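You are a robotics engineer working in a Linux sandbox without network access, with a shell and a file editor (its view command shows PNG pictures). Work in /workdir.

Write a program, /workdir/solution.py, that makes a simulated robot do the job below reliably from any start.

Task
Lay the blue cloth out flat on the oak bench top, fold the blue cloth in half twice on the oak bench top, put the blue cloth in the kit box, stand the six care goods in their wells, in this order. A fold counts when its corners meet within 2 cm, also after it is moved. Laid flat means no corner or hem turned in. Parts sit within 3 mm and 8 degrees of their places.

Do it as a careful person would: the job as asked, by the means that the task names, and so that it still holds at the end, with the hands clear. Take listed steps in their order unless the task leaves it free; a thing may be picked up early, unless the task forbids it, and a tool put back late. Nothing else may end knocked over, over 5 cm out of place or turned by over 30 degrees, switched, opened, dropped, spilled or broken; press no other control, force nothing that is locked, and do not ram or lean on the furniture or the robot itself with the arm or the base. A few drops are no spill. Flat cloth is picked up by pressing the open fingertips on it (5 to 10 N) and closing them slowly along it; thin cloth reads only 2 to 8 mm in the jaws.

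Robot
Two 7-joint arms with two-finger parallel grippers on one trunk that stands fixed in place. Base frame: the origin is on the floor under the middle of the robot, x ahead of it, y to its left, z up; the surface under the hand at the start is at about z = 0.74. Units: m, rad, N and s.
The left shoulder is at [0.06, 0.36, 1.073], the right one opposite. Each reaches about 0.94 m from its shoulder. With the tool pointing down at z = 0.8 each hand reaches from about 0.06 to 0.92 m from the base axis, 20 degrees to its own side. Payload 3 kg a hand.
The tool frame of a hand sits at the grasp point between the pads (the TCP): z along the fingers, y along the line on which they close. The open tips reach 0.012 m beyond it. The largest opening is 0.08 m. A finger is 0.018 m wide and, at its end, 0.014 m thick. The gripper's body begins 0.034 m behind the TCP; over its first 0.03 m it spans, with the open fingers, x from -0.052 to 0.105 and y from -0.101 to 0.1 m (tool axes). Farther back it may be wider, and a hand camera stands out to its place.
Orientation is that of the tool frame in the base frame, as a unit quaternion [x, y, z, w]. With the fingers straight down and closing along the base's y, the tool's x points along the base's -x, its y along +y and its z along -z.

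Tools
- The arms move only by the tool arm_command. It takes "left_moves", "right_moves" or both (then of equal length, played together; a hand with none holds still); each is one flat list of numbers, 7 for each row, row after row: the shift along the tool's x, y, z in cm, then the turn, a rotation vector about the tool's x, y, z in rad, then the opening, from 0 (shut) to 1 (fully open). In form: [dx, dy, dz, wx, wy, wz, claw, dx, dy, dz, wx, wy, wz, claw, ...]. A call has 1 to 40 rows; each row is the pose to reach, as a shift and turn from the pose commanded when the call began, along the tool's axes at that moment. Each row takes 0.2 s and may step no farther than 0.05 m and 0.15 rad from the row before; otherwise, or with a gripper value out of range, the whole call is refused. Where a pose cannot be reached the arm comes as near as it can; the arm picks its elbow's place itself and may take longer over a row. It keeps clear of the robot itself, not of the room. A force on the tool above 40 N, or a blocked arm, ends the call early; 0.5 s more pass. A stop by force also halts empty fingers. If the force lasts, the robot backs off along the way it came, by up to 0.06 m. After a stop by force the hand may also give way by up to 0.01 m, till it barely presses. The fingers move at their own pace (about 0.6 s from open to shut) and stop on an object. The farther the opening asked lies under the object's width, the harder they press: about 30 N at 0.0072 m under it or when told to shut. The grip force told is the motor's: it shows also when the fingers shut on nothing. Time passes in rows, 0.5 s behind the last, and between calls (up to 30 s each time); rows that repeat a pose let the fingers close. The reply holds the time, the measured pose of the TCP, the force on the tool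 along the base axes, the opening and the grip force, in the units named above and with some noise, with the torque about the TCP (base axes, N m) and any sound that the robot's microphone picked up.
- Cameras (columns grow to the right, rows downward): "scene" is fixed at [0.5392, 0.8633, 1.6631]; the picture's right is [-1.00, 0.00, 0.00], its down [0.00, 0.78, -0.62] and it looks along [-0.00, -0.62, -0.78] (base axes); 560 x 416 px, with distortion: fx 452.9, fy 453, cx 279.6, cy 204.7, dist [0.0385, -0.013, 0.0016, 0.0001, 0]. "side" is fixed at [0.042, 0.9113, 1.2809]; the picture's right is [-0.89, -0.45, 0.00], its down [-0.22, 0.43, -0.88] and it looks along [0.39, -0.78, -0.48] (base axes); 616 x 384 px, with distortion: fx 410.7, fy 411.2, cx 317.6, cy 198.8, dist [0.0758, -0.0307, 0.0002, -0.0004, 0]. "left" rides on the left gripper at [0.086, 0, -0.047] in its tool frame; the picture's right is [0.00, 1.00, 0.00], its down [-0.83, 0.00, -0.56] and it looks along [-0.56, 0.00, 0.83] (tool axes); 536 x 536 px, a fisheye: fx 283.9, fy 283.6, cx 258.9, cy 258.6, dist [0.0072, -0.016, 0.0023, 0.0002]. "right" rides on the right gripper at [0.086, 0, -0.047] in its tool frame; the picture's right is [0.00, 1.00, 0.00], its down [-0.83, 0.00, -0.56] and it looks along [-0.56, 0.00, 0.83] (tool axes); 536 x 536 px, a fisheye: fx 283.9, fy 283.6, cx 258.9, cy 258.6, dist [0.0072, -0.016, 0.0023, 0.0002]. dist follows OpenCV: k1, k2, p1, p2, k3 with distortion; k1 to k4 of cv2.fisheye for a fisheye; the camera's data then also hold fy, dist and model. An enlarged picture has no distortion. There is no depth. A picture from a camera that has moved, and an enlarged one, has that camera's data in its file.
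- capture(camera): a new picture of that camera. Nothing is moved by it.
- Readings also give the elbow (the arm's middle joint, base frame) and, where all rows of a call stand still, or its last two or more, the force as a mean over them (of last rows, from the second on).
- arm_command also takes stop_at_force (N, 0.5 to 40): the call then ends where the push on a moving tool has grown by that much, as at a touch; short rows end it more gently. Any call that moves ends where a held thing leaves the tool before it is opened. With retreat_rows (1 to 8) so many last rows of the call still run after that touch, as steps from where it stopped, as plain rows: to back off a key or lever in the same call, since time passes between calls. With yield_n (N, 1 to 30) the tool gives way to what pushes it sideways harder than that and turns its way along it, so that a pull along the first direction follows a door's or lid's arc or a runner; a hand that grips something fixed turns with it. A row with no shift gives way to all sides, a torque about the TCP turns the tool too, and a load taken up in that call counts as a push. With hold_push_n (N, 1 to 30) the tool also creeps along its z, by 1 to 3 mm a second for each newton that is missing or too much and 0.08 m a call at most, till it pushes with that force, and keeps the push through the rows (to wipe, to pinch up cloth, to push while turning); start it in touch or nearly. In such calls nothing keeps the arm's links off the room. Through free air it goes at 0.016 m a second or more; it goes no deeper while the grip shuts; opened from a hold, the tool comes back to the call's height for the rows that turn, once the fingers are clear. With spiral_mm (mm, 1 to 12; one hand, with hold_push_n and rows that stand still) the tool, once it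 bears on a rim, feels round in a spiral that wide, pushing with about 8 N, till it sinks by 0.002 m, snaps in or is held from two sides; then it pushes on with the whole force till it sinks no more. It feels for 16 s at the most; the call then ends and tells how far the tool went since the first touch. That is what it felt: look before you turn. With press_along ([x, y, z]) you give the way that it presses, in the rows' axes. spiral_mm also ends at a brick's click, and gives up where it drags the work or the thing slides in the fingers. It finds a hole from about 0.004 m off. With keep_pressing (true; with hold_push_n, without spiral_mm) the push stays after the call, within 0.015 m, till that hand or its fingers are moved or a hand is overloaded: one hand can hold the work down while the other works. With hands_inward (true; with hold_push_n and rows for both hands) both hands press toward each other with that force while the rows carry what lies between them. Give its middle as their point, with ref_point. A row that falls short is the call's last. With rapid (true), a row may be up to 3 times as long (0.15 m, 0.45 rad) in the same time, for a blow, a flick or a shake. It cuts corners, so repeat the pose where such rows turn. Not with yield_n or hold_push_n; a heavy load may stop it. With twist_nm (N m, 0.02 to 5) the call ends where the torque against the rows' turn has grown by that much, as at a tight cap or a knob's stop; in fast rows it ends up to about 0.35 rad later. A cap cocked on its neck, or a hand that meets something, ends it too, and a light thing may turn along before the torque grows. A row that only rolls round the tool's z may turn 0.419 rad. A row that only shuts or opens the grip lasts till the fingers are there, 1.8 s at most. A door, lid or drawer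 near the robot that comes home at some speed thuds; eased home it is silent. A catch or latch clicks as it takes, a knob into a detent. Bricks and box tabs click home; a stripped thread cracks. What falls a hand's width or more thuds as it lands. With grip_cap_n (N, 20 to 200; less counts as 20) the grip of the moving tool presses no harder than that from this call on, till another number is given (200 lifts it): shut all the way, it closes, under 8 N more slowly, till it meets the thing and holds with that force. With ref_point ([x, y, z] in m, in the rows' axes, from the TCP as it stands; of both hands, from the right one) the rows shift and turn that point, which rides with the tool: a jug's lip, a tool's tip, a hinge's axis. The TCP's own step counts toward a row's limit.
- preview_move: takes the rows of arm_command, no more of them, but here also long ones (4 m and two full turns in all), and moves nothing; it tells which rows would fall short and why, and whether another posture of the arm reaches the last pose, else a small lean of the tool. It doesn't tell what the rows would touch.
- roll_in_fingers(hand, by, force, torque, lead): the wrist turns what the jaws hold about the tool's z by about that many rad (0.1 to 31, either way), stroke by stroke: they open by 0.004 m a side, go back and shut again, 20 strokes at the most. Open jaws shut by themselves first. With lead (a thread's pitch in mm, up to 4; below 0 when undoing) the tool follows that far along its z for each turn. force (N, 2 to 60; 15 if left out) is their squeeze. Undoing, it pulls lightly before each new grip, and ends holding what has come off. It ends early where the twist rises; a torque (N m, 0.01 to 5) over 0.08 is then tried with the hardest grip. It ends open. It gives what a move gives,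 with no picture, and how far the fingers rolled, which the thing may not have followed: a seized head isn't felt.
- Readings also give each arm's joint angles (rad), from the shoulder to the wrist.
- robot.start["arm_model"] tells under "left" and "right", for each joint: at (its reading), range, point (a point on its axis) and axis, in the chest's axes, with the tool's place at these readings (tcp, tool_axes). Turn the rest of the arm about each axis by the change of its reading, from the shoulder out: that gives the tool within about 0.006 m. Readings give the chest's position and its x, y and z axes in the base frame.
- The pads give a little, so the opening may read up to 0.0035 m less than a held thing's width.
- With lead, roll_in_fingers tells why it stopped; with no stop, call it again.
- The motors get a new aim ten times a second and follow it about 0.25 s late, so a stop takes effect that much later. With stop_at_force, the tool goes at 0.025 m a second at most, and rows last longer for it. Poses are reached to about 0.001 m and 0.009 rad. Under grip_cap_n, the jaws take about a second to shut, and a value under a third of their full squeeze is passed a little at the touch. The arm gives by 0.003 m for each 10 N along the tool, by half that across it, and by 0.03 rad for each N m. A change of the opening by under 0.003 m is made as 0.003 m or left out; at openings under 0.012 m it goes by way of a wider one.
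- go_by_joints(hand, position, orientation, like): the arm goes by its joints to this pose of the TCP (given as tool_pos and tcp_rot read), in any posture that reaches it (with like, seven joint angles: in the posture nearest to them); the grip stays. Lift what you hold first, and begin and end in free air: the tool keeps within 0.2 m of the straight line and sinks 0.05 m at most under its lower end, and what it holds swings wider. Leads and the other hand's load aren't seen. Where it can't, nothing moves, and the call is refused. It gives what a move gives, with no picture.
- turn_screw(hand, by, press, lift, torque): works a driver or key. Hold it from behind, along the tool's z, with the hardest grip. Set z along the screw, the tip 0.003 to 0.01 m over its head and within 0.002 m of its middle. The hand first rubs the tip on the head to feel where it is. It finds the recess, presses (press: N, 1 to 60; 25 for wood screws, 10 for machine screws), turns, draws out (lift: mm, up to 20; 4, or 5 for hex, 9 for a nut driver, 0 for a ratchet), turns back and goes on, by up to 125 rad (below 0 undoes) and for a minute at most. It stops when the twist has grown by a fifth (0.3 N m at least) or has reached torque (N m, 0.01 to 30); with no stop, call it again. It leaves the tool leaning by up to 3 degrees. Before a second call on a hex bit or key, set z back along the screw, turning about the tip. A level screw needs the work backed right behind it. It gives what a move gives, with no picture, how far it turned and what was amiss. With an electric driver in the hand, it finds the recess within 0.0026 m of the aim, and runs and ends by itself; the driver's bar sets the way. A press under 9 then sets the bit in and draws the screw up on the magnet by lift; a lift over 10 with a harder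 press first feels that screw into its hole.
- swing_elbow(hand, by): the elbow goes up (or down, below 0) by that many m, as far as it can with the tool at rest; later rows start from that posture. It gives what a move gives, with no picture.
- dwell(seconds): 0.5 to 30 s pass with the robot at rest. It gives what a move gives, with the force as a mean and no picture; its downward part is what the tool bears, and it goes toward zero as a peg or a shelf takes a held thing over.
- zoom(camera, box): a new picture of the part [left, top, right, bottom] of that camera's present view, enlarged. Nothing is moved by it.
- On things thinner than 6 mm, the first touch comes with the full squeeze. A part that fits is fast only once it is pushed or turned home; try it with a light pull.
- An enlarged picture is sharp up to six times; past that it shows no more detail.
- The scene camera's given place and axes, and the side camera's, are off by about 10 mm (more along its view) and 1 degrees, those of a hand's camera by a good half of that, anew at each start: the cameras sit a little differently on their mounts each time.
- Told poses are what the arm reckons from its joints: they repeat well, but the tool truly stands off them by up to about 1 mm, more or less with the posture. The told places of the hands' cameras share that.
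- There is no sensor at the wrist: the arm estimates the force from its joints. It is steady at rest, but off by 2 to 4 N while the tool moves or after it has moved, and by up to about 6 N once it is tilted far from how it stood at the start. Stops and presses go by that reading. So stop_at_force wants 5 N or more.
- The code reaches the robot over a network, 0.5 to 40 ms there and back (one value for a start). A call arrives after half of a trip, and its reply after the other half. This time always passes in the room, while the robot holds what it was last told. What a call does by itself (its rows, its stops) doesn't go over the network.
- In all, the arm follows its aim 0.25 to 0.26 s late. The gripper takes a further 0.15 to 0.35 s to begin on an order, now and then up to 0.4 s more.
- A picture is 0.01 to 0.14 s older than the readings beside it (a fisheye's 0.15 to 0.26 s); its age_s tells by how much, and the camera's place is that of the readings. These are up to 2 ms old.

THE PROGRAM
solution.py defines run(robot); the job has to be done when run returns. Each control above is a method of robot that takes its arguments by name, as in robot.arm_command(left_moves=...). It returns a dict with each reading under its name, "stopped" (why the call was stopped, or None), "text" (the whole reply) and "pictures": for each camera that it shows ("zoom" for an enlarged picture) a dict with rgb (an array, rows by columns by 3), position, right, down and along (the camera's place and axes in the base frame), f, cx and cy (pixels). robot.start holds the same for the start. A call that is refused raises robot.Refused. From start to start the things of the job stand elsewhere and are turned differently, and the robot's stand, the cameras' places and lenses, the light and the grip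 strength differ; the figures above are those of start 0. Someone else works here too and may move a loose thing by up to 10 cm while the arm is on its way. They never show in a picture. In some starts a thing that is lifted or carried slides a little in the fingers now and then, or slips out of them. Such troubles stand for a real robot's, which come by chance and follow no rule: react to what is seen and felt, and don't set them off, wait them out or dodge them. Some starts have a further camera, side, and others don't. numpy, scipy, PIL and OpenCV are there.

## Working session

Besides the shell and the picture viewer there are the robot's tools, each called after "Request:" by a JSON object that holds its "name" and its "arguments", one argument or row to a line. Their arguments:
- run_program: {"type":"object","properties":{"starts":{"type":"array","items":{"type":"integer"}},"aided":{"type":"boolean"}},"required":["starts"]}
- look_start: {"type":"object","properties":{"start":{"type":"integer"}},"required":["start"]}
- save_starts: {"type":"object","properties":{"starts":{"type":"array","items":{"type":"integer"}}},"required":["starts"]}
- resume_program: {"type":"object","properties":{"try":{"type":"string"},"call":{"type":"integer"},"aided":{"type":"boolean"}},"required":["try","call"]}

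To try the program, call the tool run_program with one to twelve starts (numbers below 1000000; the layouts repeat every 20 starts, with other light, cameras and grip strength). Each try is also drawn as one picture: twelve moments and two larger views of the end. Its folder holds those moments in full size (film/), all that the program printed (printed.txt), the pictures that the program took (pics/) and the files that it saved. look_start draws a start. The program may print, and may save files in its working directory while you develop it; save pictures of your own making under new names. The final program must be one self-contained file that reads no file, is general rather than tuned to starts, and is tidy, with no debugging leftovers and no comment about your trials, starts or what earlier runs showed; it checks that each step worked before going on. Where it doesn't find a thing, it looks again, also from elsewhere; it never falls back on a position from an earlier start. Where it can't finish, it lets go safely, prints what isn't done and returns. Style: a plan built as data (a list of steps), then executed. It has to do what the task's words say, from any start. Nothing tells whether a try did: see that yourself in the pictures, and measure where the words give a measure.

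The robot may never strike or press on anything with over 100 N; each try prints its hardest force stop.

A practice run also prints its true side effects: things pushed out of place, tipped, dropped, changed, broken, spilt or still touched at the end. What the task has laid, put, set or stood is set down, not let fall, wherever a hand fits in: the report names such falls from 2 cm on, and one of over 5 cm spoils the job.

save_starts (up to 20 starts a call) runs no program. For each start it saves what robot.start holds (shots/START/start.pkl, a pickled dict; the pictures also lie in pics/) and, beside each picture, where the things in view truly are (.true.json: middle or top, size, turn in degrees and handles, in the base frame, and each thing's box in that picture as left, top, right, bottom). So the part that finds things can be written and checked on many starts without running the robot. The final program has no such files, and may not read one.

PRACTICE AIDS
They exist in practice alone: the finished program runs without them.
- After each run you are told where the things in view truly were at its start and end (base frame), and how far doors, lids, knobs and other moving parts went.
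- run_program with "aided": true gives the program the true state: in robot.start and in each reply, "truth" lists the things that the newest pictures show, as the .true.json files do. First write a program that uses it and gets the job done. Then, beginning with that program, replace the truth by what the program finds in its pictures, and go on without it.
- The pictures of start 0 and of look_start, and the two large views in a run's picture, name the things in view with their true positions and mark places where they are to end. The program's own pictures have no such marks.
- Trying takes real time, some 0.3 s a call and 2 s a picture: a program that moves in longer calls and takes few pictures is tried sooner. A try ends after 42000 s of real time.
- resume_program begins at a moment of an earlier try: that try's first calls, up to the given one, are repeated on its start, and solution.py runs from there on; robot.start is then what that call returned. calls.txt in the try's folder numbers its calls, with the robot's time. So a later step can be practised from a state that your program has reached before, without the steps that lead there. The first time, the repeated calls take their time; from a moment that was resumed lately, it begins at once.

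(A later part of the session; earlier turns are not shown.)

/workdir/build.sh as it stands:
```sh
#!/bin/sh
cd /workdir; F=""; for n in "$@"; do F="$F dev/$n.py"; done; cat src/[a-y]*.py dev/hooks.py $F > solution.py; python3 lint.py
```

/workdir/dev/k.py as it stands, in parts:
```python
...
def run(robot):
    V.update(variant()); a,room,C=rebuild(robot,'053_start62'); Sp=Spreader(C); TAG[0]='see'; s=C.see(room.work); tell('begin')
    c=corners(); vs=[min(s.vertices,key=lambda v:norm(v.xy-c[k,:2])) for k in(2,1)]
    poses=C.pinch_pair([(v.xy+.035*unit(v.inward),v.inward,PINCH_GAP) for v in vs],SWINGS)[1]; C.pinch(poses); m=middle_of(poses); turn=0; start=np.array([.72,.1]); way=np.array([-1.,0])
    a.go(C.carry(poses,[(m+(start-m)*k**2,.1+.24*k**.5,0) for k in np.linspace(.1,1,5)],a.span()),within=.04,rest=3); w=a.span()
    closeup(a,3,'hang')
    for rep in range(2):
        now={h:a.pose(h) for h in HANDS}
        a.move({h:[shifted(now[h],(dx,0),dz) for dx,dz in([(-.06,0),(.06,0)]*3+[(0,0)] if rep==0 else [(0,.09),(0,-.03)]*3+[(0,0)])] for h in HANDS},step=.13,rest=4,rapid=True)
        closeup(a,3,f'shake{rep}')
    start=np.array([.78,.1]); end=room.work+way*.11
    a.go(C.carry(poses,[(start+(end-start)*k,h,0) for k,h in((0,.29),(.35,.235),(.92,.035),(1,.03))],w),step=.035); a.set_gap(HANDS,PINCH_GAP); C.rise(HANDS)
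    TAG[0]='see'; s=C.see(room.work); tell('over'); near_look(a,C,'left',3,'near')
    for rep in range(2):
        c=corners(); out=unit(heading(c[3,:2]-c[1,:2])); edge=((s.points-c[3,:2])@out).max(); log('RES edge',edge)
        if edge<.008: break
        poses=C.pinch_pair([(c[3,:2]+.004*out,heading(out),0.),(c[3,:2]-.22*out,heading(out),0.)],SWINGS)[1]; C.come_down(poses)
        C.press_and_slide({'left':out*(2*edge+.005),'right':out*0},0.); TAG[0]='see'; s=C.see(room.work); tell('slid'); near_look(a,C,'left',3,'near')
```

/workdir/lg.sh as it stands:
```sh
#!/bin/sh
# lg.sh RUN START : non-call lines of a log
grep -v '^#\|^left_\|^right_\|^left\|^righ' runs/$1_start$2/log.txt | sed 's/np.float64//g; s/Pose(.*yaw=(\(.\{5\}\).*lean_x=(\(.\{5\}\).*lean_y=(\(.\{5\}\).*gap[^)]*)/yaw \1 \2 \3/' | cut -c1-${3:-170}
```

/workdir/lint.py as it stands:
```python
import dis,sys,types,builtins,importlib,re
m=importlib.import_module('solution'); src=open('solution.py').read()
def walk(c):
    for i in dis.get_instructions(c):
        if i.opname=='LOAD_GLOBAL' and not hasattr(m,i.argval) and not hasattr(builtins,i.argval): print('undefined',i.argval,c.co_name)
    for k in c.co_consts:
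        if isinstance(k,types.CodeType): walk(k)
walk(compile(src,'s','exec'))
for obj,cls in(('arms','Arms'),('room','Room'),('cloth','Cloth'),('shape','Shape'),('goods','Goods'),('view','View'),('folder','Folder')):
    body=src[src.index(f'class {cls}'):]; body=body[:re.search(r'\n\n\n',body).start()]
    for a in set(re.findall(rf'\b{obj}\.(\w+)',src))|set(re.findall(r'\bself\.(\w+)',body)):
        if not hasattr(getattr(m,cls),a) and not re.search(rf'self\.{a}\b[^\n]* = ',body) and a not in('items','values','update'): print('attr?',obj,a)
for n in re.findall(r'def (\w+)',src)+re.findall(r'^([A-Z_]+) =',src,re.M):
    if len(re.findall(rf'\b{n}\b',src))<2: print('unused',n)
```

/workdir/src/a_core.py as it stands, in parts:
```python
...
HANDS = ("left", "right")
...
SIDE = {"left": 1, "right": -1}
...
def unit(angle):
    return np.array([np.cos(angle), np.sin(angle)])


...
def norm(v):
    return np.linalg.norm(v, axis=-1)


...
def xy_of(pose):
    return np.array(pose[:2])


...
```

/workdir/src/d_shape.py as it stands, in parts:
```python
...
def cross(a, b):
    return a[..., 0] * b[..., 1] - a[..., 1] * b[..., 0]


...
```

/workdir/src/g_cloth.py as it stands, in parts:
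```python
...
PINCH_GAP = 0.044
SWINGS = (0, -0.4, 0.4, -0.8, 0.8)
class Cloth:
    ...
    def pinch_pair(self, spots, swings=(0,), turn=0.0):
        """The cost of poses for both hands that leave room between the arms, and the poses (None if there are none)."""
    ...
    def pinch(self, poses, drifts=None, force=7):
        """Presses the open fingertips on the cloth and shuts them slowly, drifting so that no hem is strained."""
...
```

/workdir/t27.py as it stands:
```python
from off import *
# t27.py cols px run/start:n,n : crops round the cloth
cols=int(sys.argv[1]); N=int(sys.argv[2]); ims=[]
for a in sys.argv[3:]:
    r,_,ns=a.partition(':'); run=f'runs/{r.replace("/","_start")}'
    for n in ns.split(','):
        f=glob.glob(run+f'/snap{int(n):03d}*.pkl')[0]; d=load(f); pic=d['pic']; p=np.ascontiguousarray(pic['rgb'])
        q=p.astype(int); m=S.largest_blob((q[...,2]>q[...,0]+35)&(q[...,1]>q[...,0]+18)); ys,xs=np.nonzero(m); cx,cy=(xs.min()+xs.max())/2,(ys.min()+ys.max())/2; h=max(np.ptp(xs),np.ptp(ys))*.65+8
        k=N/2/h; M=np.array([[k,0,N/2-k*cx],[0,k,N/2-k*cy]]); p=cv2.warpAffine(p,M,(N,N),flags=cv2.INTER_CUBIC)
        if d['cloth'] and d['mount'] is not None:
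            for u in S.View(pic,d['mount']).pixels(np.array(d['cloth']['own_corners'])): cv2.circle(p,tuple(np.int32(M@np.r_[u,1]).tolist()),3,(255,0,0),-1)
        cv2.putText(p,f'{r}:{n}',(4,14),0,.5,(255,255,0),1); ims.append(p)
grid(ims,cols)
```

```bash
cd /workdir; ./lg.sh 053 62 150 | head -120; cat runs/055_start62/log.txt | cut -c1-330
```

```text
VARIANT turns=1
STEP look over the bench call 0
edges [ 0.2406  0.9396 -0.6882  0.5111] bay [ 0.503  -0.2692] work [0.55 0.08]
STEP get the pink polish jar out of the cloth's way call 21
STEP get the green silk reel out of the cloth's way call 21
STEP get the purple pearl vial out of the cloth's way call 21
STEP get the yellow wax stick out of the cloth's way call 21
found yellow wax stick stands fit 0.94 err [-0.9 -0.4  0. ] tilt 0 0 yaw -34.0 0
pick yellow wax stick [ 0.3761 -0.0584  0.775   0.8474  0.      0.    ] (0.02, 0.035, 0, None)
found yellow wax stick stands fit 0.92 err [-0.4  0.1  0. ] tilt 0 0 yaw -34.0 0
release [ 0.5008 -0.5383  0.7743]
STEP get the red dusting brush out of the cloth's way call 39
STEP get the teal wash bottle out of the cloth's way call 39
STEP lay the cloth out flat call 39
SHAPE 0 area 0.245 frame [156 188] miss 63 | open 0.26 top 0.797 [ 86  58 161 122 120 102] [[-55, 35], [7, -22], [-14, -77], [62, 65]]
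LAY False 0 [array([ 0.5751,  0.3347,  0.758 , -1.7226]), array([0.5461, 0.1931, 0.758 , 1.5375])]
hold {'left': 0.0018, 'right': 0.0024}
SHAPE 1 area 0.778 frame [259 281] miss 37 | open 0.77 top 0.764 [277 151 264 257 296 367] [[-120, 121], [-81, -154], [64, -111], [136, 143]]
LAY False 0 [array([ 0.46  ,  0.1849,  0.758 , -0.6732]), array([ 0.4939, -0.0549,  0.758 ,  0.8882])]
hold {'left': 0.0021, 'right': 0.0021}
SHAPE 2 area 0.901 frame [278 290] miss 45 [282 272 278 219] [388 354] | open 0.89 top 0.759 [279 273 253 213 389 324] [[-122, 146], [-120, -132], [15
SMOOTH [19, -4, 9, 9] [array([ 0.4496,  0.1979,  0.758 , -0.8227]), array([ 0.6462, -0.0139,  0.758 ,  2.3189])]
SHAPE 3 area 0.905 frame [281 300] miss 48 [281 277 283 231] [405 352] | open 0.89 top 0.755 [280 277 257 222 404 321] [[-127, 152], [-120, -128], [15
SMOOTH [-2, -4, 9, 4] [array([ 0.5996,  0.1873,  0.758 , -2.2643]), array([ 0.4385, -0.0065,  0.758 ,  0.8773])]
SHAPE 4 area 0.893 frame [285 291] miss 27 [273 270 280 239] [370 381] | open 0.88 top 0.753 [273 271 254 223 370 350] [[-116, 139], [-130, -134], [14
SMOOTH [0, -1, 4, 20] [array([ 0.6332,  0.2106,  0.758 , -2.3092]), array([0.4436, 0.0024, 0.758 , 0.8324])]
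SHAPE 5 area 0.87 frame [278 281] miss 33 [265 279 234 272] [367 376] | open 0.87 top 0.752 [272 265 251 220 376 334] [[-110, 149], [-131, -123], [134
LAY False 0 [array([ 0.493 ,  0.2806,  0.758 , -0.8024]), array([0.4758, 0.0502, 0.758 , 0.7443])]
hold {'left': 0.0021, 'right': 0.0021}
SHAPE 6 area 0.904 frame [286 288] miss 31 [259 284 247 278] [371 384] | open 0.89 top 0.765 [278 257 252 241 384 341] [[-124, 150], [-125, -128], [13
SMOOTH [-9, 8, 27, -1] [array([ 0.6281,  0.1668,  0.758 , -2.3663]), array([ 0.4393, -0.0182,  0.758 ,  0.7753])]
SHAPE 7 area 0.873 frame [283 290] miss 33 | open 0.87 top 0.753 [268 268 241 230 371 339] [[-113, 146], [-135, -122], [133, -132], [114, 109]]
LAY False 1 [array([ 0.688 , -0.007 ,  0.758 , -0.8909]), array([0.4548, 0.0061, 0.758 , 0.7183])]
hold {'left': 0.0021, 'right': 0.0098}
SHAPE 8 area 0.952 frame [288 291] miss 32 [278 282 286 241] [392 376] | open 0.95 top 0.751 [278 275 245 237 386 343] [[-146, -126], [132, -130], [12
SMOOTH [-3, 1, -3, 32] [array([ 0.4707,  0.1561,  0.758 , -0.7811]), array([ 0.6582, -0.0298,  0.758 ,  2.3605])]
SHAPE 9 area 0.814 frame [271 281] miss 42 [268 272 221 271] [388 340] | open 0.81 top 0.762 [265 267 229 225 383 306] [[-144, -126], [121, -118], [12
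SMOOTH [-10, -2, -2, 22] [array([ 0.6698,  0.1606,  0.758 , -2.3317]), array([ 0.4711, -0.0481,  0.758 ,  0.8099])]
SHAPE 10 area 0.873 frame [283 291] miss 48 [274 276 228 276] [401 342] | open 0.87 top 0.761 [272 275 236 233 401 307] [[-150, -133], [122, -118], [1
LAY False 2 [array([ 0.685 , -0.0565,  0.758 , -0.7742]), array([ 0.4521, -0.0688,  0.758 ,  0.7822])]
hold {'left': 0.0021, 'right': 0.0021}
SHAPE 11 area 0.93 frame [283 286] miss 31 [239 276 268 285] [366 390] | open 0.92 top 0.755 [274 264 243 238 388 329] [[125, -150], [124, 124], [-140
SMOOTH [31, 3, 1, 7] [array([ 0.6615,  0.19  ,  0.758 , -2.3713]), array([0.4786, 0.0125, 0.758 , 0.7703])]
SHAPE 12 area 0.871 frame [279 293] miss 31 | open 0.86 top 0.751 [265 266 236 233 365 340] [[119, -138], [130, 126], [-136, 124], [-113, -112]]
LAY False 3 [array([ 0.4247,  0.1808,  0.758 , -0.8422]), array([0.6536, 0.1803, 0.758 , 0.7069])]
hold {'left': 0.0021, 'right': 0.0084}
SHAPE 13 area 0.918 frame [283 288] miss 31 [252 285 285 241] [390 360] | open 0.9 top 0.763 [233 275 241 241 383 314] [[-136, -125], [97, -130], [139
SMOOTH [1, -7, -7, 35] [array([ 0.4786,  0.1547,  0.758 , -0.8609]), array([ 0.64  , -0.0331,  0.758 ,  2.2807])]
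SHAPE 14 area 0.737 frame [265 282] miss 47 | open 0.73 top 0.767 [204 258 236 207 380 244] [[-128, -123], [75, -104], [140, 146], [-87, 80]]
LAY False 4 [array([ 0.5035,  0.1362,  0.758 , -1.1342]), array([ 0.4775, -0.0663,  0.758 ,  0.8548])]
hold {'left': 0.0021, 'right': 0.0024}
SHAPE 15 area 0.855 frame [281 283] miss 35 [275 248 283 241] [344 396] | open 0.85 top 0.758 [220 267 228 248 391 283] [[-123, -146], [94, -110], [12
SMOOTH [3, -17, -3, 2] [array([ 0.4438,  0.1784,  0.758 , -0.8278]), array([ 0.6089, -0.0014,  0.758 ,  2.3138])]
SHAPE 16 area 0.84 frame [276 277] miss 29 [276 247 267 232] [352 372] | open 0.83 top 0.754 [220 255 229 237 368 294] [[-113, -140], [105, -106], [11
SMOOTH [30, -4, -4, -1] [array([ 0.587 ,  0.2191,  0.758 , -2.245 ]), array([0.4168, 0.0061, 0.758 , 0.8966])]
SHAPE 17 area 0.919 frame [287 289] miss 34 [289 253 281 240] [349 403] | open 0.91 top 0.755 [231 270 241 249 402 291] [[-124, -152], [103, -107], [1
SMOOTH [29, 2, -6, 5] [array([ 0.4181,  0.1847,  0.758 , -0.7431]), array([0.593 , 0.0239, 0.758 , 2.3985])]
SHAPE 18 area 0.72 frame [261 298] miss 58 | open 0.72 top 0.767 [211 252 227 223 388 241] [[-119, -145], [85, -91], [123, 159], [-89, 76]]
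LAY False 5 [array([ 0.646 ,  0.2025,  0.758 , -2.1598]), array([ 0.6367, -0.0198,  0.758 ,  2.3835])]
hold {'left': 0.0024, 'right': 0.0021}
SHAPE 19 area 0.846 frame [281 282] miss 40 [252 214 280 242] [346 354] | open 0.83 top 0.768 [170 255 243 218 338 283] [[-81, -129], [88, -106], [114
SMOOTH [30, 11, 23, -1] [array([ 0.4805,  0.1322,  0.758 , -0.7176]), array([ 0.6549, -0.02  ,  0.758 ,  2.424 ])]
SHAPE 20 area 0.807 frame [273 284] miss 39 [271 232 281 231] [324 393] | open 0.8 top 0.761 [215 245 233 228 385 252] [[-115, -148], [91, -88], [123,
SMOOTH [24, -14, 5, -9] [array([ 0.7083,  0.1434,  0.758 , -2.2345]), array([ 0.5275, -0.0878,  0.758 ,  0.9071])]
SHAPE 21 area 0.862 frame [275 303] miss 47 [281 233 287 234] [322 408] | open 0.86 top 0.759 [222 252 239 243 408 250] [[-126, -156], [86, -89], [134
LAY False 6 [array([ 0.5133,  0.1233,  0.758 , -1.1689]), array([ 0.4977, -0.1101,  0.758 ,  0.9296])]
hold {'left': 0.0038, 'right': 0.0028}
SHAPE 22 area 0.827 frame [275 291] miss 35 [268 235 291 238] [339 392] | open 0.82 top 0.77 [224 254 222 247 390 270] [[-125, -150], [94, -100], [122
SMOOTH [6, -26, 14, -1] [array([ 0.4429,  0.1795,  0.758 , -0.8021]), array([0.6086, 0.0082, 0.758 , 2.3395])]
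SHAPE 23 area 0.695 frame [255 309] miss 59 | open 0.69 top 0.769 [213 226 215 242 389 221] [[-120, -156], [76, -74], [124, 148], [-81, 82]]
TOW True [array([ 0.5466,  0.082 ,  0.758 , -0.6403])]
hold {'left': 0.0018}
SHAPE 24 area 0.398 frame [178 240] miss 75 | open 0.4 top 0.773 [161 196  37  38  37 194] [[21, 11], [-126, -55], [46, 39], [57, 7]]
LAY False 0 [array([ 0.5664,  0.2007,  0.758 , -1.7824]), array([0.5466, 0.0208, 0.758 , 1.5706])]
hold {'left': 0.0018, 'right': 0.0032}
SHAPE 25 area 0.462 frame [242 249] miss 93 | open 0.45 top 0.775 [227 207  95  87 101 144] [[84, -38], [-140, -6], [56, 60], [0, -16]]
LAY False 0 [array([ 0.6584,  0.1808,  0.758 , -2.2143]), array([0.4748, 0.0599, 0.758 , 0.4747])]
hold {'left': 0.0035, 'right': 0.0024}
SHAPE 26 area 0.699 frame [263 283] miss 95 | open 0.69 top 0.766 [226 236 176 223 365 223] [[164, -92], [-61, -110], [-139, 112], [36, 91]]
LAY False 0 [array([ 0.3722,  0.1811,  0.758 , -0.4077]), array([0.631 , 0.0029, 0.758 , 2.5315])]
hold {'left': 0.0021, 'right': 0.0024}
SHAPE 27 area 0.46 frame [163 398] miss 118 | open 0.48 top 0.769 [244 240 226 227 403  39] [[50, -205], [-73, 5], [68, 198], [-45, 2]]
LAY False 1 [array([ 0.6616,  0.2983,  0.758 , -1.9775]), array([0.5824, 0.1541, 0.758 , 0.2824])]
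hold {'left': 0.0021, 'right': 0.0018}
SHAPE 28 area 0.642 frame [232 287] miss 60 | open 0.63 top 0.777 [104 241 245 210 300 252] [[24, -124], [-73, -86], [-87, 155], [137, 54]]
LAY False 2 [array([ 0.6194,  0.1343,  0.758 , -2.4291]), array([ 0.5457, -0.0505,  0.758 ,  0.9918])]
hold {'left': 0.0021, 'right': 0.0024}
SHAPE 29 area 0.698 frame [249 278] miss 68 | open 0.68 top 0.771 [125 255 252 236 307 296] [[72, -112], [-50, -124], [-136, 115], [115, 120]]
LAY False 3 [array([ 0.4735,  0.1669,  0.758 , -0.4855]), array([ 0.5577, -0.0585,  0.758 ,  1.7609])]
hold {'left': 0.0024, 'right': 0.0024}
SHAPE 30 area 0.69 frame [248 270] miss 60 | open 0.68 top 0.771 [133 253 248 234 307 300] [[28, -131], [-100, -95], [-80, 157], [152, 68]]
TOW True [array([ 0.596 ,  0.0954,  0.758 , -2.8127])]
hold {'left': 0.0018}
SHAPE 31 area 0.292 frame [154 199] miss 56 | open 0.28 top 0.782 [ 47  66  95 102  19 122] [[26, 2], [28, -45], [21, 21], [-74, 21]]
LAY False 0 [array([ 0.4569,  0.1147,  0.758 , -0.9688]), array([ 0.5779, -0.0119,  0.758 ,  2.2021])]
hold {'left': 0.0028, 'right': 0.0024}
SHAPE 32 area 0.503 frame [211 262] miss 58 | open 0.5 top 0.778 [ 54 240 167 194 188 217] [[7, -77], [-34, -113], [97, 89], [-70, 101]]
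LAY False 0 [array([ 0.4319,  0.1692,  0.758 , -1.1185]), array([ 0.4337, -0.0351,  0.758 ,  1.0184])]
hold {'left': 0.0024, 'right': 0.0032}
SHAPE 33 area 0.493 frame [231 262] miss 101 | open 0.49 top 0.78 [ 38 227 187 238 201 233] [[-3, -98], [-41, -101], [110, 69], [-67, 131]]
LATE
END pink polish jar [0.299, -0.205, 0.761] 0 [-142.  183.]
END green silk reel [0.36, -0.578, 0.763] 0 [-145. -138.]
END purple pearl vial [0.33, -0.513, 0.765] 0 [-111.  -72.]
END yellow wax stick [0.5, -0.538, 0.768] 0 [  -5. -150.]
END red dusting brush [0.355, -0.404, 0.768] 0 [-209.   36.]
END teal wash bottle [0.283, -0.321, 0.775] 0 [-281.   67.]
SHAPE end | open 0.49 top 0.78 [ 38 227 187 238 201 233] [[-3, -98], [-41, -101], [110, 69], [-67, 131]]
VARIANT a=1
#1  n=4  real=5 clk=243.8 L=[0.5802, 0.5199, 0.9604, -1.5736, 0.0014, -0.0014] F=[-1.3, 0.0, -0.8] o=0.0801 g=0.0 e=0.4021 q3=0.145 R=[0.509, 0.113, 1.0405, 1.5693, -0.006, -0.4505] F=[3.5, 0.4, -0.5] o=0.0798 g=0.0 e=-0.1852 q3=0.333
#2 snap1 right see ([[0.417, -0.06, 0.747], [0.695, -0.064, 0.745], [0.692, 0.211, 0.75], [0.449, 0.175, 0.741]], 0.95, 0.751)
RES begin open 0.95 [278 275 245 237 386 343] [[417, -60, 7], [695, -64, 5], [692, 211, 10], [449, 175, 1]]
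#3  n=13  real=23 clk=248.8 L=[0.6672, 0.1923, 0.7697, -2.3709, -0.0008, 0.0019] F=[1.7, 0.9, 1.6] o=0.0441 g=0.2 e=0.3409 q3=0.286 R=[0.6699, -0.0428, 0.7714, 2.45, 0.0089, 0.0011] F=[1.4, 1.4, 2.4] o=0.0437 g=0.0 e=-0.283 q3=0.361
#4  n=2  real=29 clk=249.8 L=[0.6671, 0.1907, 0.7573, -2.3709, -0.0008, 0.0019] F=[-0.6, -0.1, 1.4] o=0.0441 g=0.0 e=0.339 q3=0.278 R=[0.6674, -0.0439, 0.7579, 2.4393, 0.0014, 0.0038] F=[1.1, 0.0, 3.4] o=0.0437 g=0.1 e=-0.2819 q3=0.356
#5  n=18 {'hold_push_n': 7} real=136 clk=261.1 L=[0.669, 0.1903, 0.7535, -2.3728, -0.0015, -0.0071] F=[1.7, -2.2, 5.7] o=0.0021 g=21.2 e=0.3399 q3=0.283 R=[0.6684, -0.0422, 0.7535, 2.4437, 0.0017, -0.007] F=[2.4, 0.1, 6.3] o=0.0 g=16.0 e=-0.279 q3=0.351
#6  n=1  real=145 clk=261.8 L=[0.6677, 0.192, 0.7794, -2.3728, -0.0056, -0.0023] F=[-0.5, -1.1, 1.2] o=0.0021 g=20.6 e=0.344 q3=0.305 R=[0.6677, -0.0429, 0.7798, 2.4411, -0.0053, -0.0087] F=[1.9, 0.2, 0.0] o=0.0 g=16.5 e=-0.2829 q3=0.368
```

```bash
cd /workdir; ls runs/053_start62 | grep snap | sed -n 15,40p | tr '\n' ' '; python3 t27.py 3 520 053/62:17,18,19,22,24,25,28,30,34; cat off.py | head -40
```

```text
snap015_see_get-yellow-way_right.pkl snap016_see_get-yellow-way_right.pkl snap017_see_lay-cloth-flat_left.pkl snap018_see_lay-cloth-flat_right.pkl snap019_see_lay-cloth-flat_right.pkl snap020_see_lay-cloth-flat_right.pkl snap021_see_lay-cloth-flat_right.pkl snap022_see_lay-cloth-flat_right.pkl snap023_see_lay-cloth-flat_right.pkl snap024_see_lay-cloth-flat_right.pkl snap025_see_lay-cloth-flat_right.pkl snap026_see_lay-cloth-flat_right.pkl snap027_see_lay-cloth-flat_right.pkl snap028_see_lay-cloth-flat_right.pkl snap029_see_lay-cloth-flat_right.pkl snap030_see_lay-cloth-flat_right.pkl snap031_see_lay-cloth-flat_right.pkl snap032_see_lay-cloth-flat_right.pkl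 snap033_see_lay-cloth-flat_right.pkl snap034_see_lay-cloth-flat_right.pkl snap035_see_lay-cloth-flat_right.pkl snap036_see_lay-cloth-flat_right.pkl snap037_see_lay-cloth-flat_right.pkl snap038_see_lay-cloth-flat_right.pkl snap039_see_lay-cloth-flat_right.pkl snap040_see_lay-cloth-flat_right.pkl import pickle,glob,sys,numpy as np,cv2,types
from PIL import Image
np.set_printoptions(precision=2,suppress=True,linewidth=200)
S=types.ModuleType('S'); exec(compile(''.join(open(f).read() for f in sorted(glob.glob('src/*.py'))),'src','exec'),S.__dict__)
def load(f): return pickle.load(open(f,'rb'))
def snaps(run,pat): return [load(f) for f in sorted(glob.glob(f'{run}/snap*{pat}*.pkl'))]
def runs(n): return sorted(glob.glob(f'runs/{n:03d}_start*'),key=lambda r:int(r.split('start')[1]))
def true(sid): 
    return {t['name']:t for t in __import__('json').load(open(glob.glob(f'shots/{sid%20}/pics/*scene.true.json')[0]))['things']}
def grid(ims,cols,out='v/s.png'):
    h=max(i.shape[0] for i in ims);w=max(i.shape[1] for i in ims); W=np.zeros((-(-len(ims)//cols)*h,cols*w,3),np.uint8)
    for k,i in enumerate(ims):
        i=np.clip(i,0,255).astype(np.uint8)
        if i.ndim==2: i=np.dstack([i]*3)
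        W[k//cols*h:k//cols*h+i.shape[0],k%cols*w:k%cols*w+i.shape[1]]=i
    Image.fromarray(W).save(out)
```

View /workdir/v/s.png

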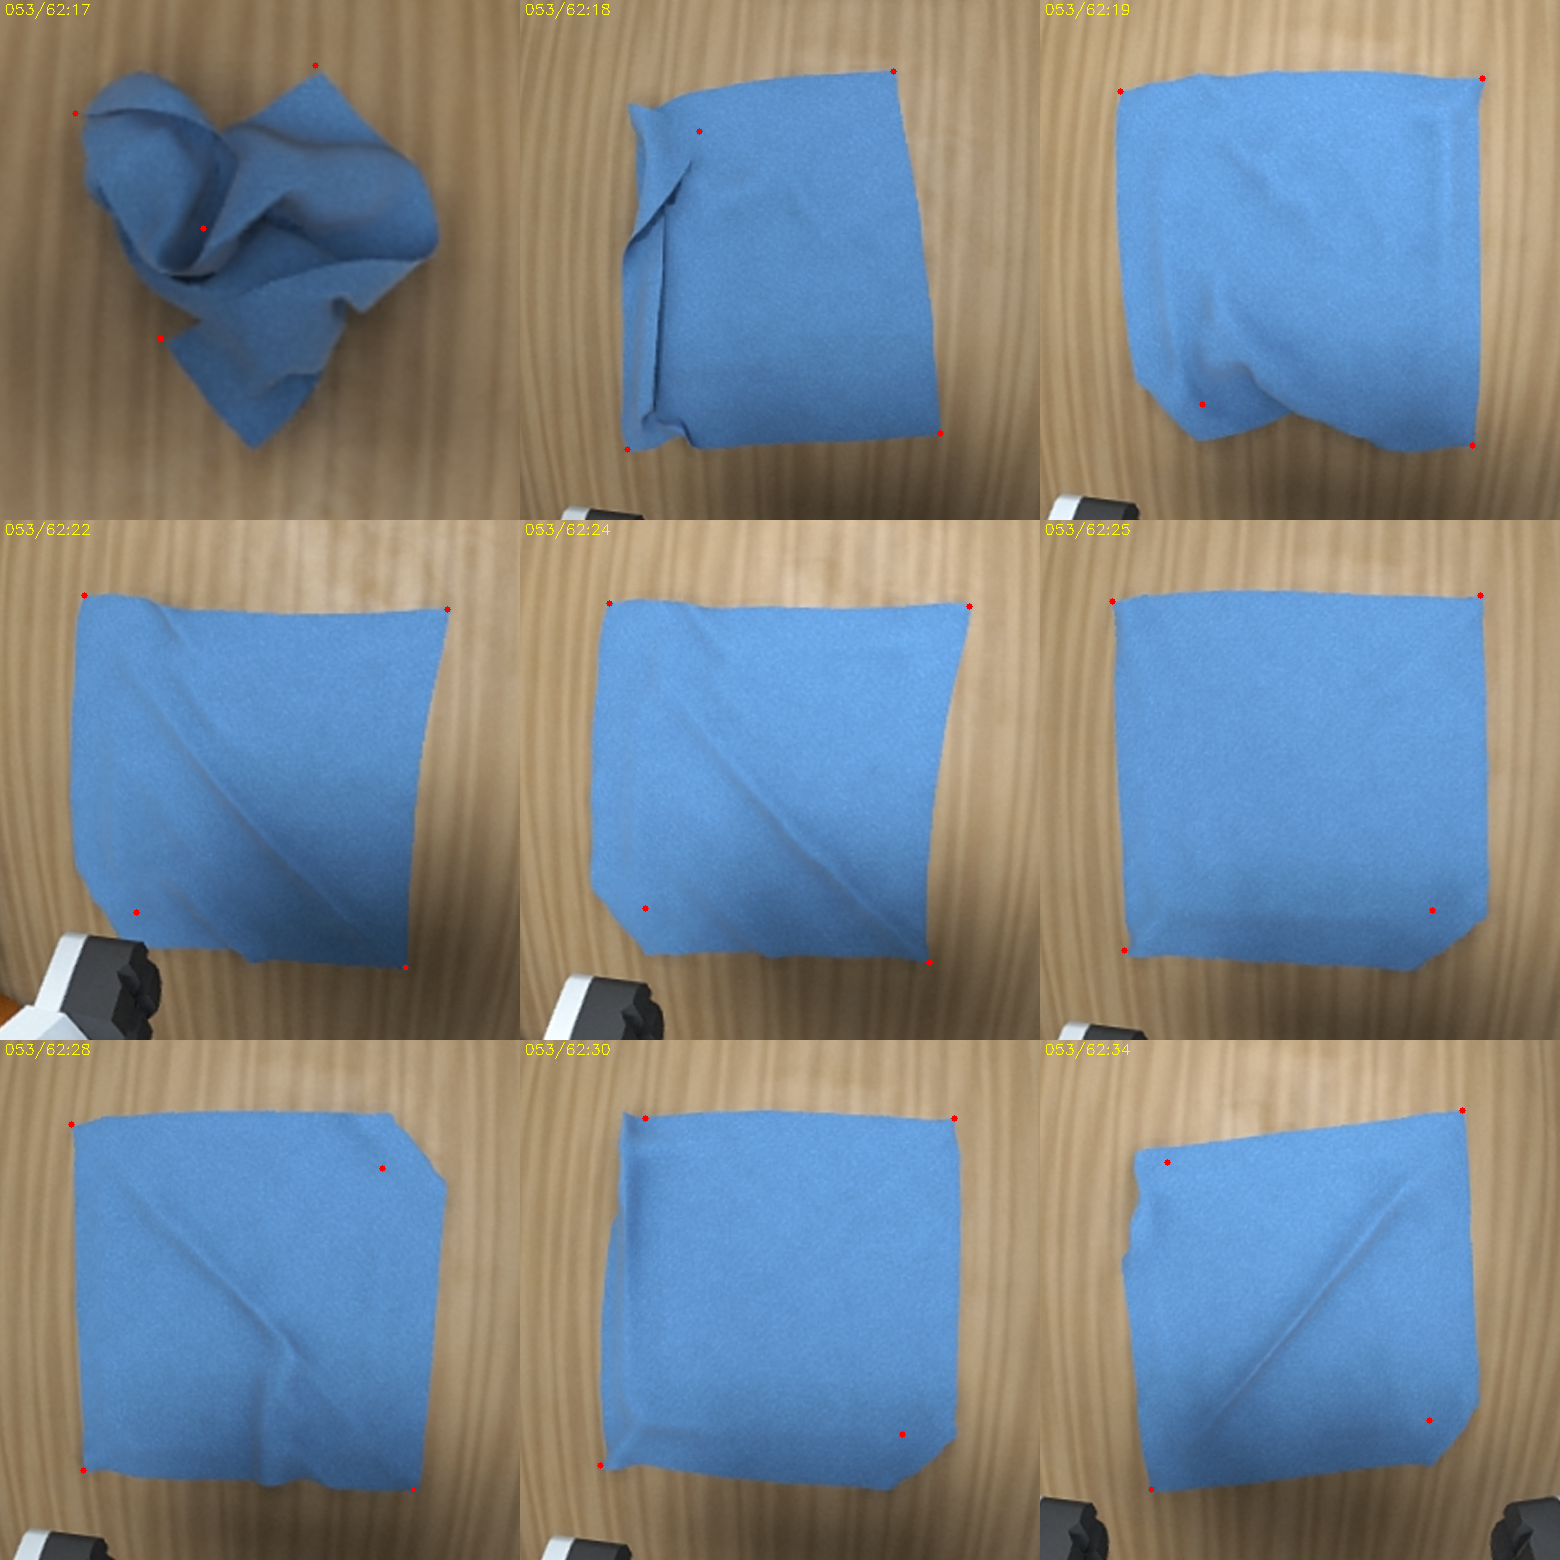

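```bash
cd /workdir; python3 - <<'E'
s=open('dev/k.py').read()
s=s.replace("""poses=C.pinch_pair([(v.xy+.035*unit(v.inward),v.inward,PINCH_GAP) for v in vs],SWINGS)[1]; C.pinch(poses); m=""",
"""poses=C.pinch_pair([(v.xy+.03*unit(v.inward),v.inward,PINCH_GAP) for v in vs],SWINGS)[1]; across=xy_of(poses['left'])-xy_of(poses['right'])
    give={h:SIDE[h]*PINCH_GAP/2*abs(cross(unit(p.yaw),across))/norm(across) for h,p in poses.items()}
    C.pinch(poses,{h:-give[h]*across/norm(across) for h in HANDS}); m=""")
open('dev/k.py','w').write(s)
E
echo "a=1" > queue.txt; ./build.sh res k
```

```text
attr? room min
attr? goods get
unused start_id
unused thing
unused report
```

Request:
{"name": "resume_program", "arguments": {
  "try": "053_start62",
  "call": 114,
  "aided": true
}}

```text
start 62: the program crashed; ended at 256 s after 6 calls; force stops 0; side effects: kit cloth is still touched; picture: runs/056_start62/film.png
truly, at the start (base frame, m): blue cloth middle [0.53, 0.279, 0.759], its own corners [[0.459, 0.334, 0.76], [0.521, 0.277, 0.74], [0.5, 0.222, 0.742], [0.576, 0.364, 0.741]], 26% lying open; oak bench top top [0.59, -0.09, 0.74], turned -90.0 degrees; kit box top [0.5, -0.268, 0.744], turned -90.0 degrees; teal wash bottle middle [0.283, -0.321, 0.775], turned 44.0 degrees; yellow wax stick middle [0.377, -0.058, 0.768], turned -34.0 degrees; pink polish jar middle [0.299, -0.205, 0.761], turned 108.0 degrees; red dusting brush middle [0.355, -0.404, 0.768], turned 11.0 degrees; green silk reel middle [0.36, -0.578, 0.763], turned 87.0 degrees; purple pearl vial middle [0.33, -0.513, 0.765], turned -81.0 degrees; navy kit box middle [0.5, -0.32, 0.753], turned -90.0 degrees; purple seed bead jar middle [0.875, 0.23, 0.782], turned -81.0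 degrees; green seed bead jar middle [0.885, 0.32, 0.782], turned -90.0 degrees; orange seed bead jar middle [0.87, 0.41, 0.782], turned -99.0 degrees
truly, at the end (base frame, m): blue cloth middle [0.56, 0.075, 0.745], its own corners [[0.423, -0.062, 0.746], [0.701, -0.057, 0.744], [0.691, 0.199, 0.789], [0.462, 0.174, 0.741]], 86% lying open; oak bench top top [0.59, -0.09, 0.74], turned -90.0 degrees; kit box top [0.5, -0.268, 0.744], turned -90.0 degrees; teal wash bottle middle [0.283, -0.321, 0.775], turned 44.0 degrees; yellow wax stick middle [0.5, -0.538, 0.768], turned -99.0 degrees; pink polish jar middle [0.299, -0.205, 0.761], turned 108.0 degrees; red dusting brush middle [0.355, -0.404, 0.768], turned 11.0 degrees; green silk reel middle [0.36, -0.578, 0.763], turned 87.0 degrees; purple pearl vial middle [0.33, -0.513, 0.765], turned -81.0 degrees; purple seed bead jar middle [0.875, 0.23, 0.782], turned -81.0 degrees; green seed bead jar middle [0.885, 0.32, 0.782], turned -90.0 degrees; orange seed bead jar middle [0.87, 0.41, 0.782], turned -99.0 degrees; navy kit box middle [0.5, -0.32, 0.753], turned -90.0 degrees
Traceback (most recent call last):
  File "solution.py", line 1838, in run
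    C.pinch(poses,{h:-give[h]*across/norm(across) for h in HANDS}); m=middle_of(poses); turn=0; start=np.array([.72,.1]); way=np.array([-1.,0])
    ~~~~~~~^^^^^^^^^^^^^^^^^^^^^^^^^^^^^^^^^^^^^^^^^^^^^^^^^^^^^^^
  File "solution.py", line 1388, in pinch
    self.check_hold(poses)
    ~~~~~~~~~~~~~~~^^^^^^^
  File "solution.py", line 1406, in check_hold
    raise Trouble("the cloth is not in the fingers")
<run_path>.Trouble: the cloth is not in the fingers
```

```bash
cd /workdir; python3 - <<'E'
s=open('dev/k.py').read()
s=s.replace("""(v.xy+.03*unit(v.inward),v.inward,PINCH_GAP) for v in vs],SWINGS)""","""(v.xy+[-.018,-SIDE[h]*.034],0.,PINCH_GAP) for h,v in zip(HANDS,vs)])""")
open('dev/k.py','w').write(s)
E
echo "a=1" > queue.txt; ./build.sh res k >/dev/null
```

```text
(no output)
```

Request:
{"name": "resume_program", "arguments": {
  "try": "053_start62",
  "call": 114,
  "aided": true
}}

```text
start 62: the program crashed; ended at 244 s after 2 calls; force stops 0; side effects: none; picture: runs/057_start62/film.png
truly, at the start (base frame, m): blue cloth middle [0.53, 0.279, 0.759], its own corners [[0.459, 0.334, 0.76], [0.521, 0.277, 0.74], [0.5, 0.222, 0.742], [0.576, 0.364, 0.741]], 26% lying open; oak bench top top [0.59, -0.09, 0.74], turned -90.0 degrees; kit box top [0.5, -0.268, 0.744], turned -90.0 degrees; teal wash bottle middle [0.283, -0.321, 0.775], turned 44.0 degrees; yellow wax stick middle [0.377, -0.058, 0.768], turned -34.0 degrees; pink polish jar middle [0.299, -0.205, 0.761], turned 108.0 degrees; red dusting brush middle [0.355, -0.404, 0.768], turned 11.0 degrees; green silk reel middle [0.36, -0.578, 0.763], turned 87.0 degrees; purple pearl vial middle [0.33, -0.513, 0.765], turned -81.0 degrees; navy kit box middle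 [0.5, -0.32, 0.753], turned -90.0 degrees; purple seed bead jar middle [0.875, 0.23, 0.782], turned -81.0 degrees; green seed bead jar middle [0.885, 0.32, 0.782], turned -90.0 degrees; orange seed bead jar middle [0.87, 0.41, 0.782], turned -99.0 degrees
truly, at the end (base frame, m): blue cloth middle [0.554, 0.077, 0.742], its own corners [[0.417, -0.06, 0.747], [0.695, -0.064, 0.745], [0.692, 0.211, 0.75], [0.449, 0.175, 0.741]], 95% lying open; oak bench top top [0.59, -0.09, 0.74], turned -90.0 degrees; kit box top [0.5, -0.268, 0.744], turned -90.0 degrees; teal wash bottle middle [0.283, -0.321, 0.775], turned 44.0 degrees; yellow wax stick middle [0.5, -0.538, 0.768], turned -99.0 degrees; pink polish jar middle [0.299, -0.205, 0.761], turned 108.0 degrees; red dusting brush middle [0.355, -0.404, 0.768], turned 11.0 degrees; green silk reel middle [0.36, -0.578, 0.763], turned 87.0 degrees; purple pearl vial middle [0.33, -0.513, 0.765], turned -81.0 degrees; orange seed bead jar middle [0.87, 0.41, 0.782], turned -99.0 degrees; green seed bead jar middle [0.885, 0.32, 0.782], turned -90.0 degrees
Traceback (most recent call last):
  File "solution.py", line 1836, in run
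    poses=C.pinch_pair([(v.xy+[-.018,-SIDE[h]*.034],0.,PINCH_GAP) for h,v in zip(HANDS,vs)])[1]; across=xy_of(poses['left'])-xy_of(poses['right'])
                                                                                                              ~~~~~^^^^^^^^
TypeError: 'NoneType' object is not subscriptable
```

```bash
cd /workdir; python3 - <<'E'
s=open('dev/k.py').read()
s=s.replace("""[(v.xy+[-.018,-SIDE[h]*.034],0.,PINCH_GAP) for h,v in zip(HANDS,vs)])""","""[(v.xy+[-.034,-SIDE[h]*.016],np.pi/2,PINCH_GAP) for h,v in zip(HANDS,vs)])""")
open('dev/k.py','w').write(s)
E
echo "a=1" > queue.txt; ./build.sh res k >/dev/null
```

```text
(no output)
```

Request:
{"name": "resume_program", "arguments": {
  "try": "053_start62",
  "call": 114,
  "aided": true
}}

```text
start 62: the program ran to its end; ended at 314 s after 44 calls; force stops 0; side effects: none; picture: runs/058_start62/film.png
truly, at the start (base frame, m): blue cloth middle [0.53, 0.279, 0.759], its own corners [[0.459, 0.334, 0.76], [0.521, 0.277, 0.74], [0.5, 0.222, 0.742], [0.576, 0.364, 0.741]], 26% lying open; oak bench top top [0.59, -0.09, 0.74], turned -90.0 degrees; kit box top [0.5, -0.268, 0.744], turned -90.0 degrees; teal wash bottle middle [0.283, -0.321, 0.775], turned 44.0 degrees; yellow wax stick middle [0.377, -0.058, 0.768], turned -34.0 degrees; pink polish jar middle [0.299, -0.205, 0.761], turned 108.0 degrees; red dusting brush middle [0.355, -0.404, 0.768], turned 11.0 degrees; green silk reel middle [0.36, -0.578, 0.763], turned 87.0 degrees; purple pearl vial middle [0.33, -0.513, 0.765], turned -81.0 degrees; navy kit box middle [0.5, -0.32, 0.753], turned -90.0 degrees; purple seed bead jar middle [0.875, 0.23, 0.782], turned -81.0 degrees; green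 seed bead jar middle [0.885, 0.32, 0.782], turned -90.0 degrees; orange seed bead jar middle [0.87, 0.41, 0.782], turned -99.0 degrees
truly, at the end (base frame, m): blue cloth middle [0.612, 0.189, 0.742], its own corners [[0.756, 0.058, 0.741], [0.521, 0.042, 0.759], [0.54, 0.318, 0.746], [0.704, 0.296, 0.743]], 85% lying open; oak bench top top [0.59, -0.09, 0.74], turned -90.0 degrees; kit box top [0.5, -0.268, 0.744], turned -90.0 degrees; teal wash bottle middle [0.283, -0.321, 0.775], turned 44.0 degrees; yellow wax stick middle [0.5, -0.538, 0.768], turned -99.0 degrees; pink polish jar middle [0.299, -0.205, 0.761], turned 108.0 degrees; red dusting brush middle [0.355, -0.404, 0.768], turned 11.0 degrees; green silk reel middle [0.36, -0.578, 0.763], turned 87.0 degrees; purple pearl vial middle [0.33, -0.513, 0.765], turned -81.0 degrees; green seed bead jar middle [0.885, 0.32, 0.782], turned -90.0 degrees; purple seed bead jar middle [0.875, 0.23, 0.782], turned -81.0 degrees; orange seed bead jar middle [0.87, 0.41, 0.782], turned -99.0 degrees; navy kit box middle [0.5, -0.32, 0.753], turned -90.0 degrees
```

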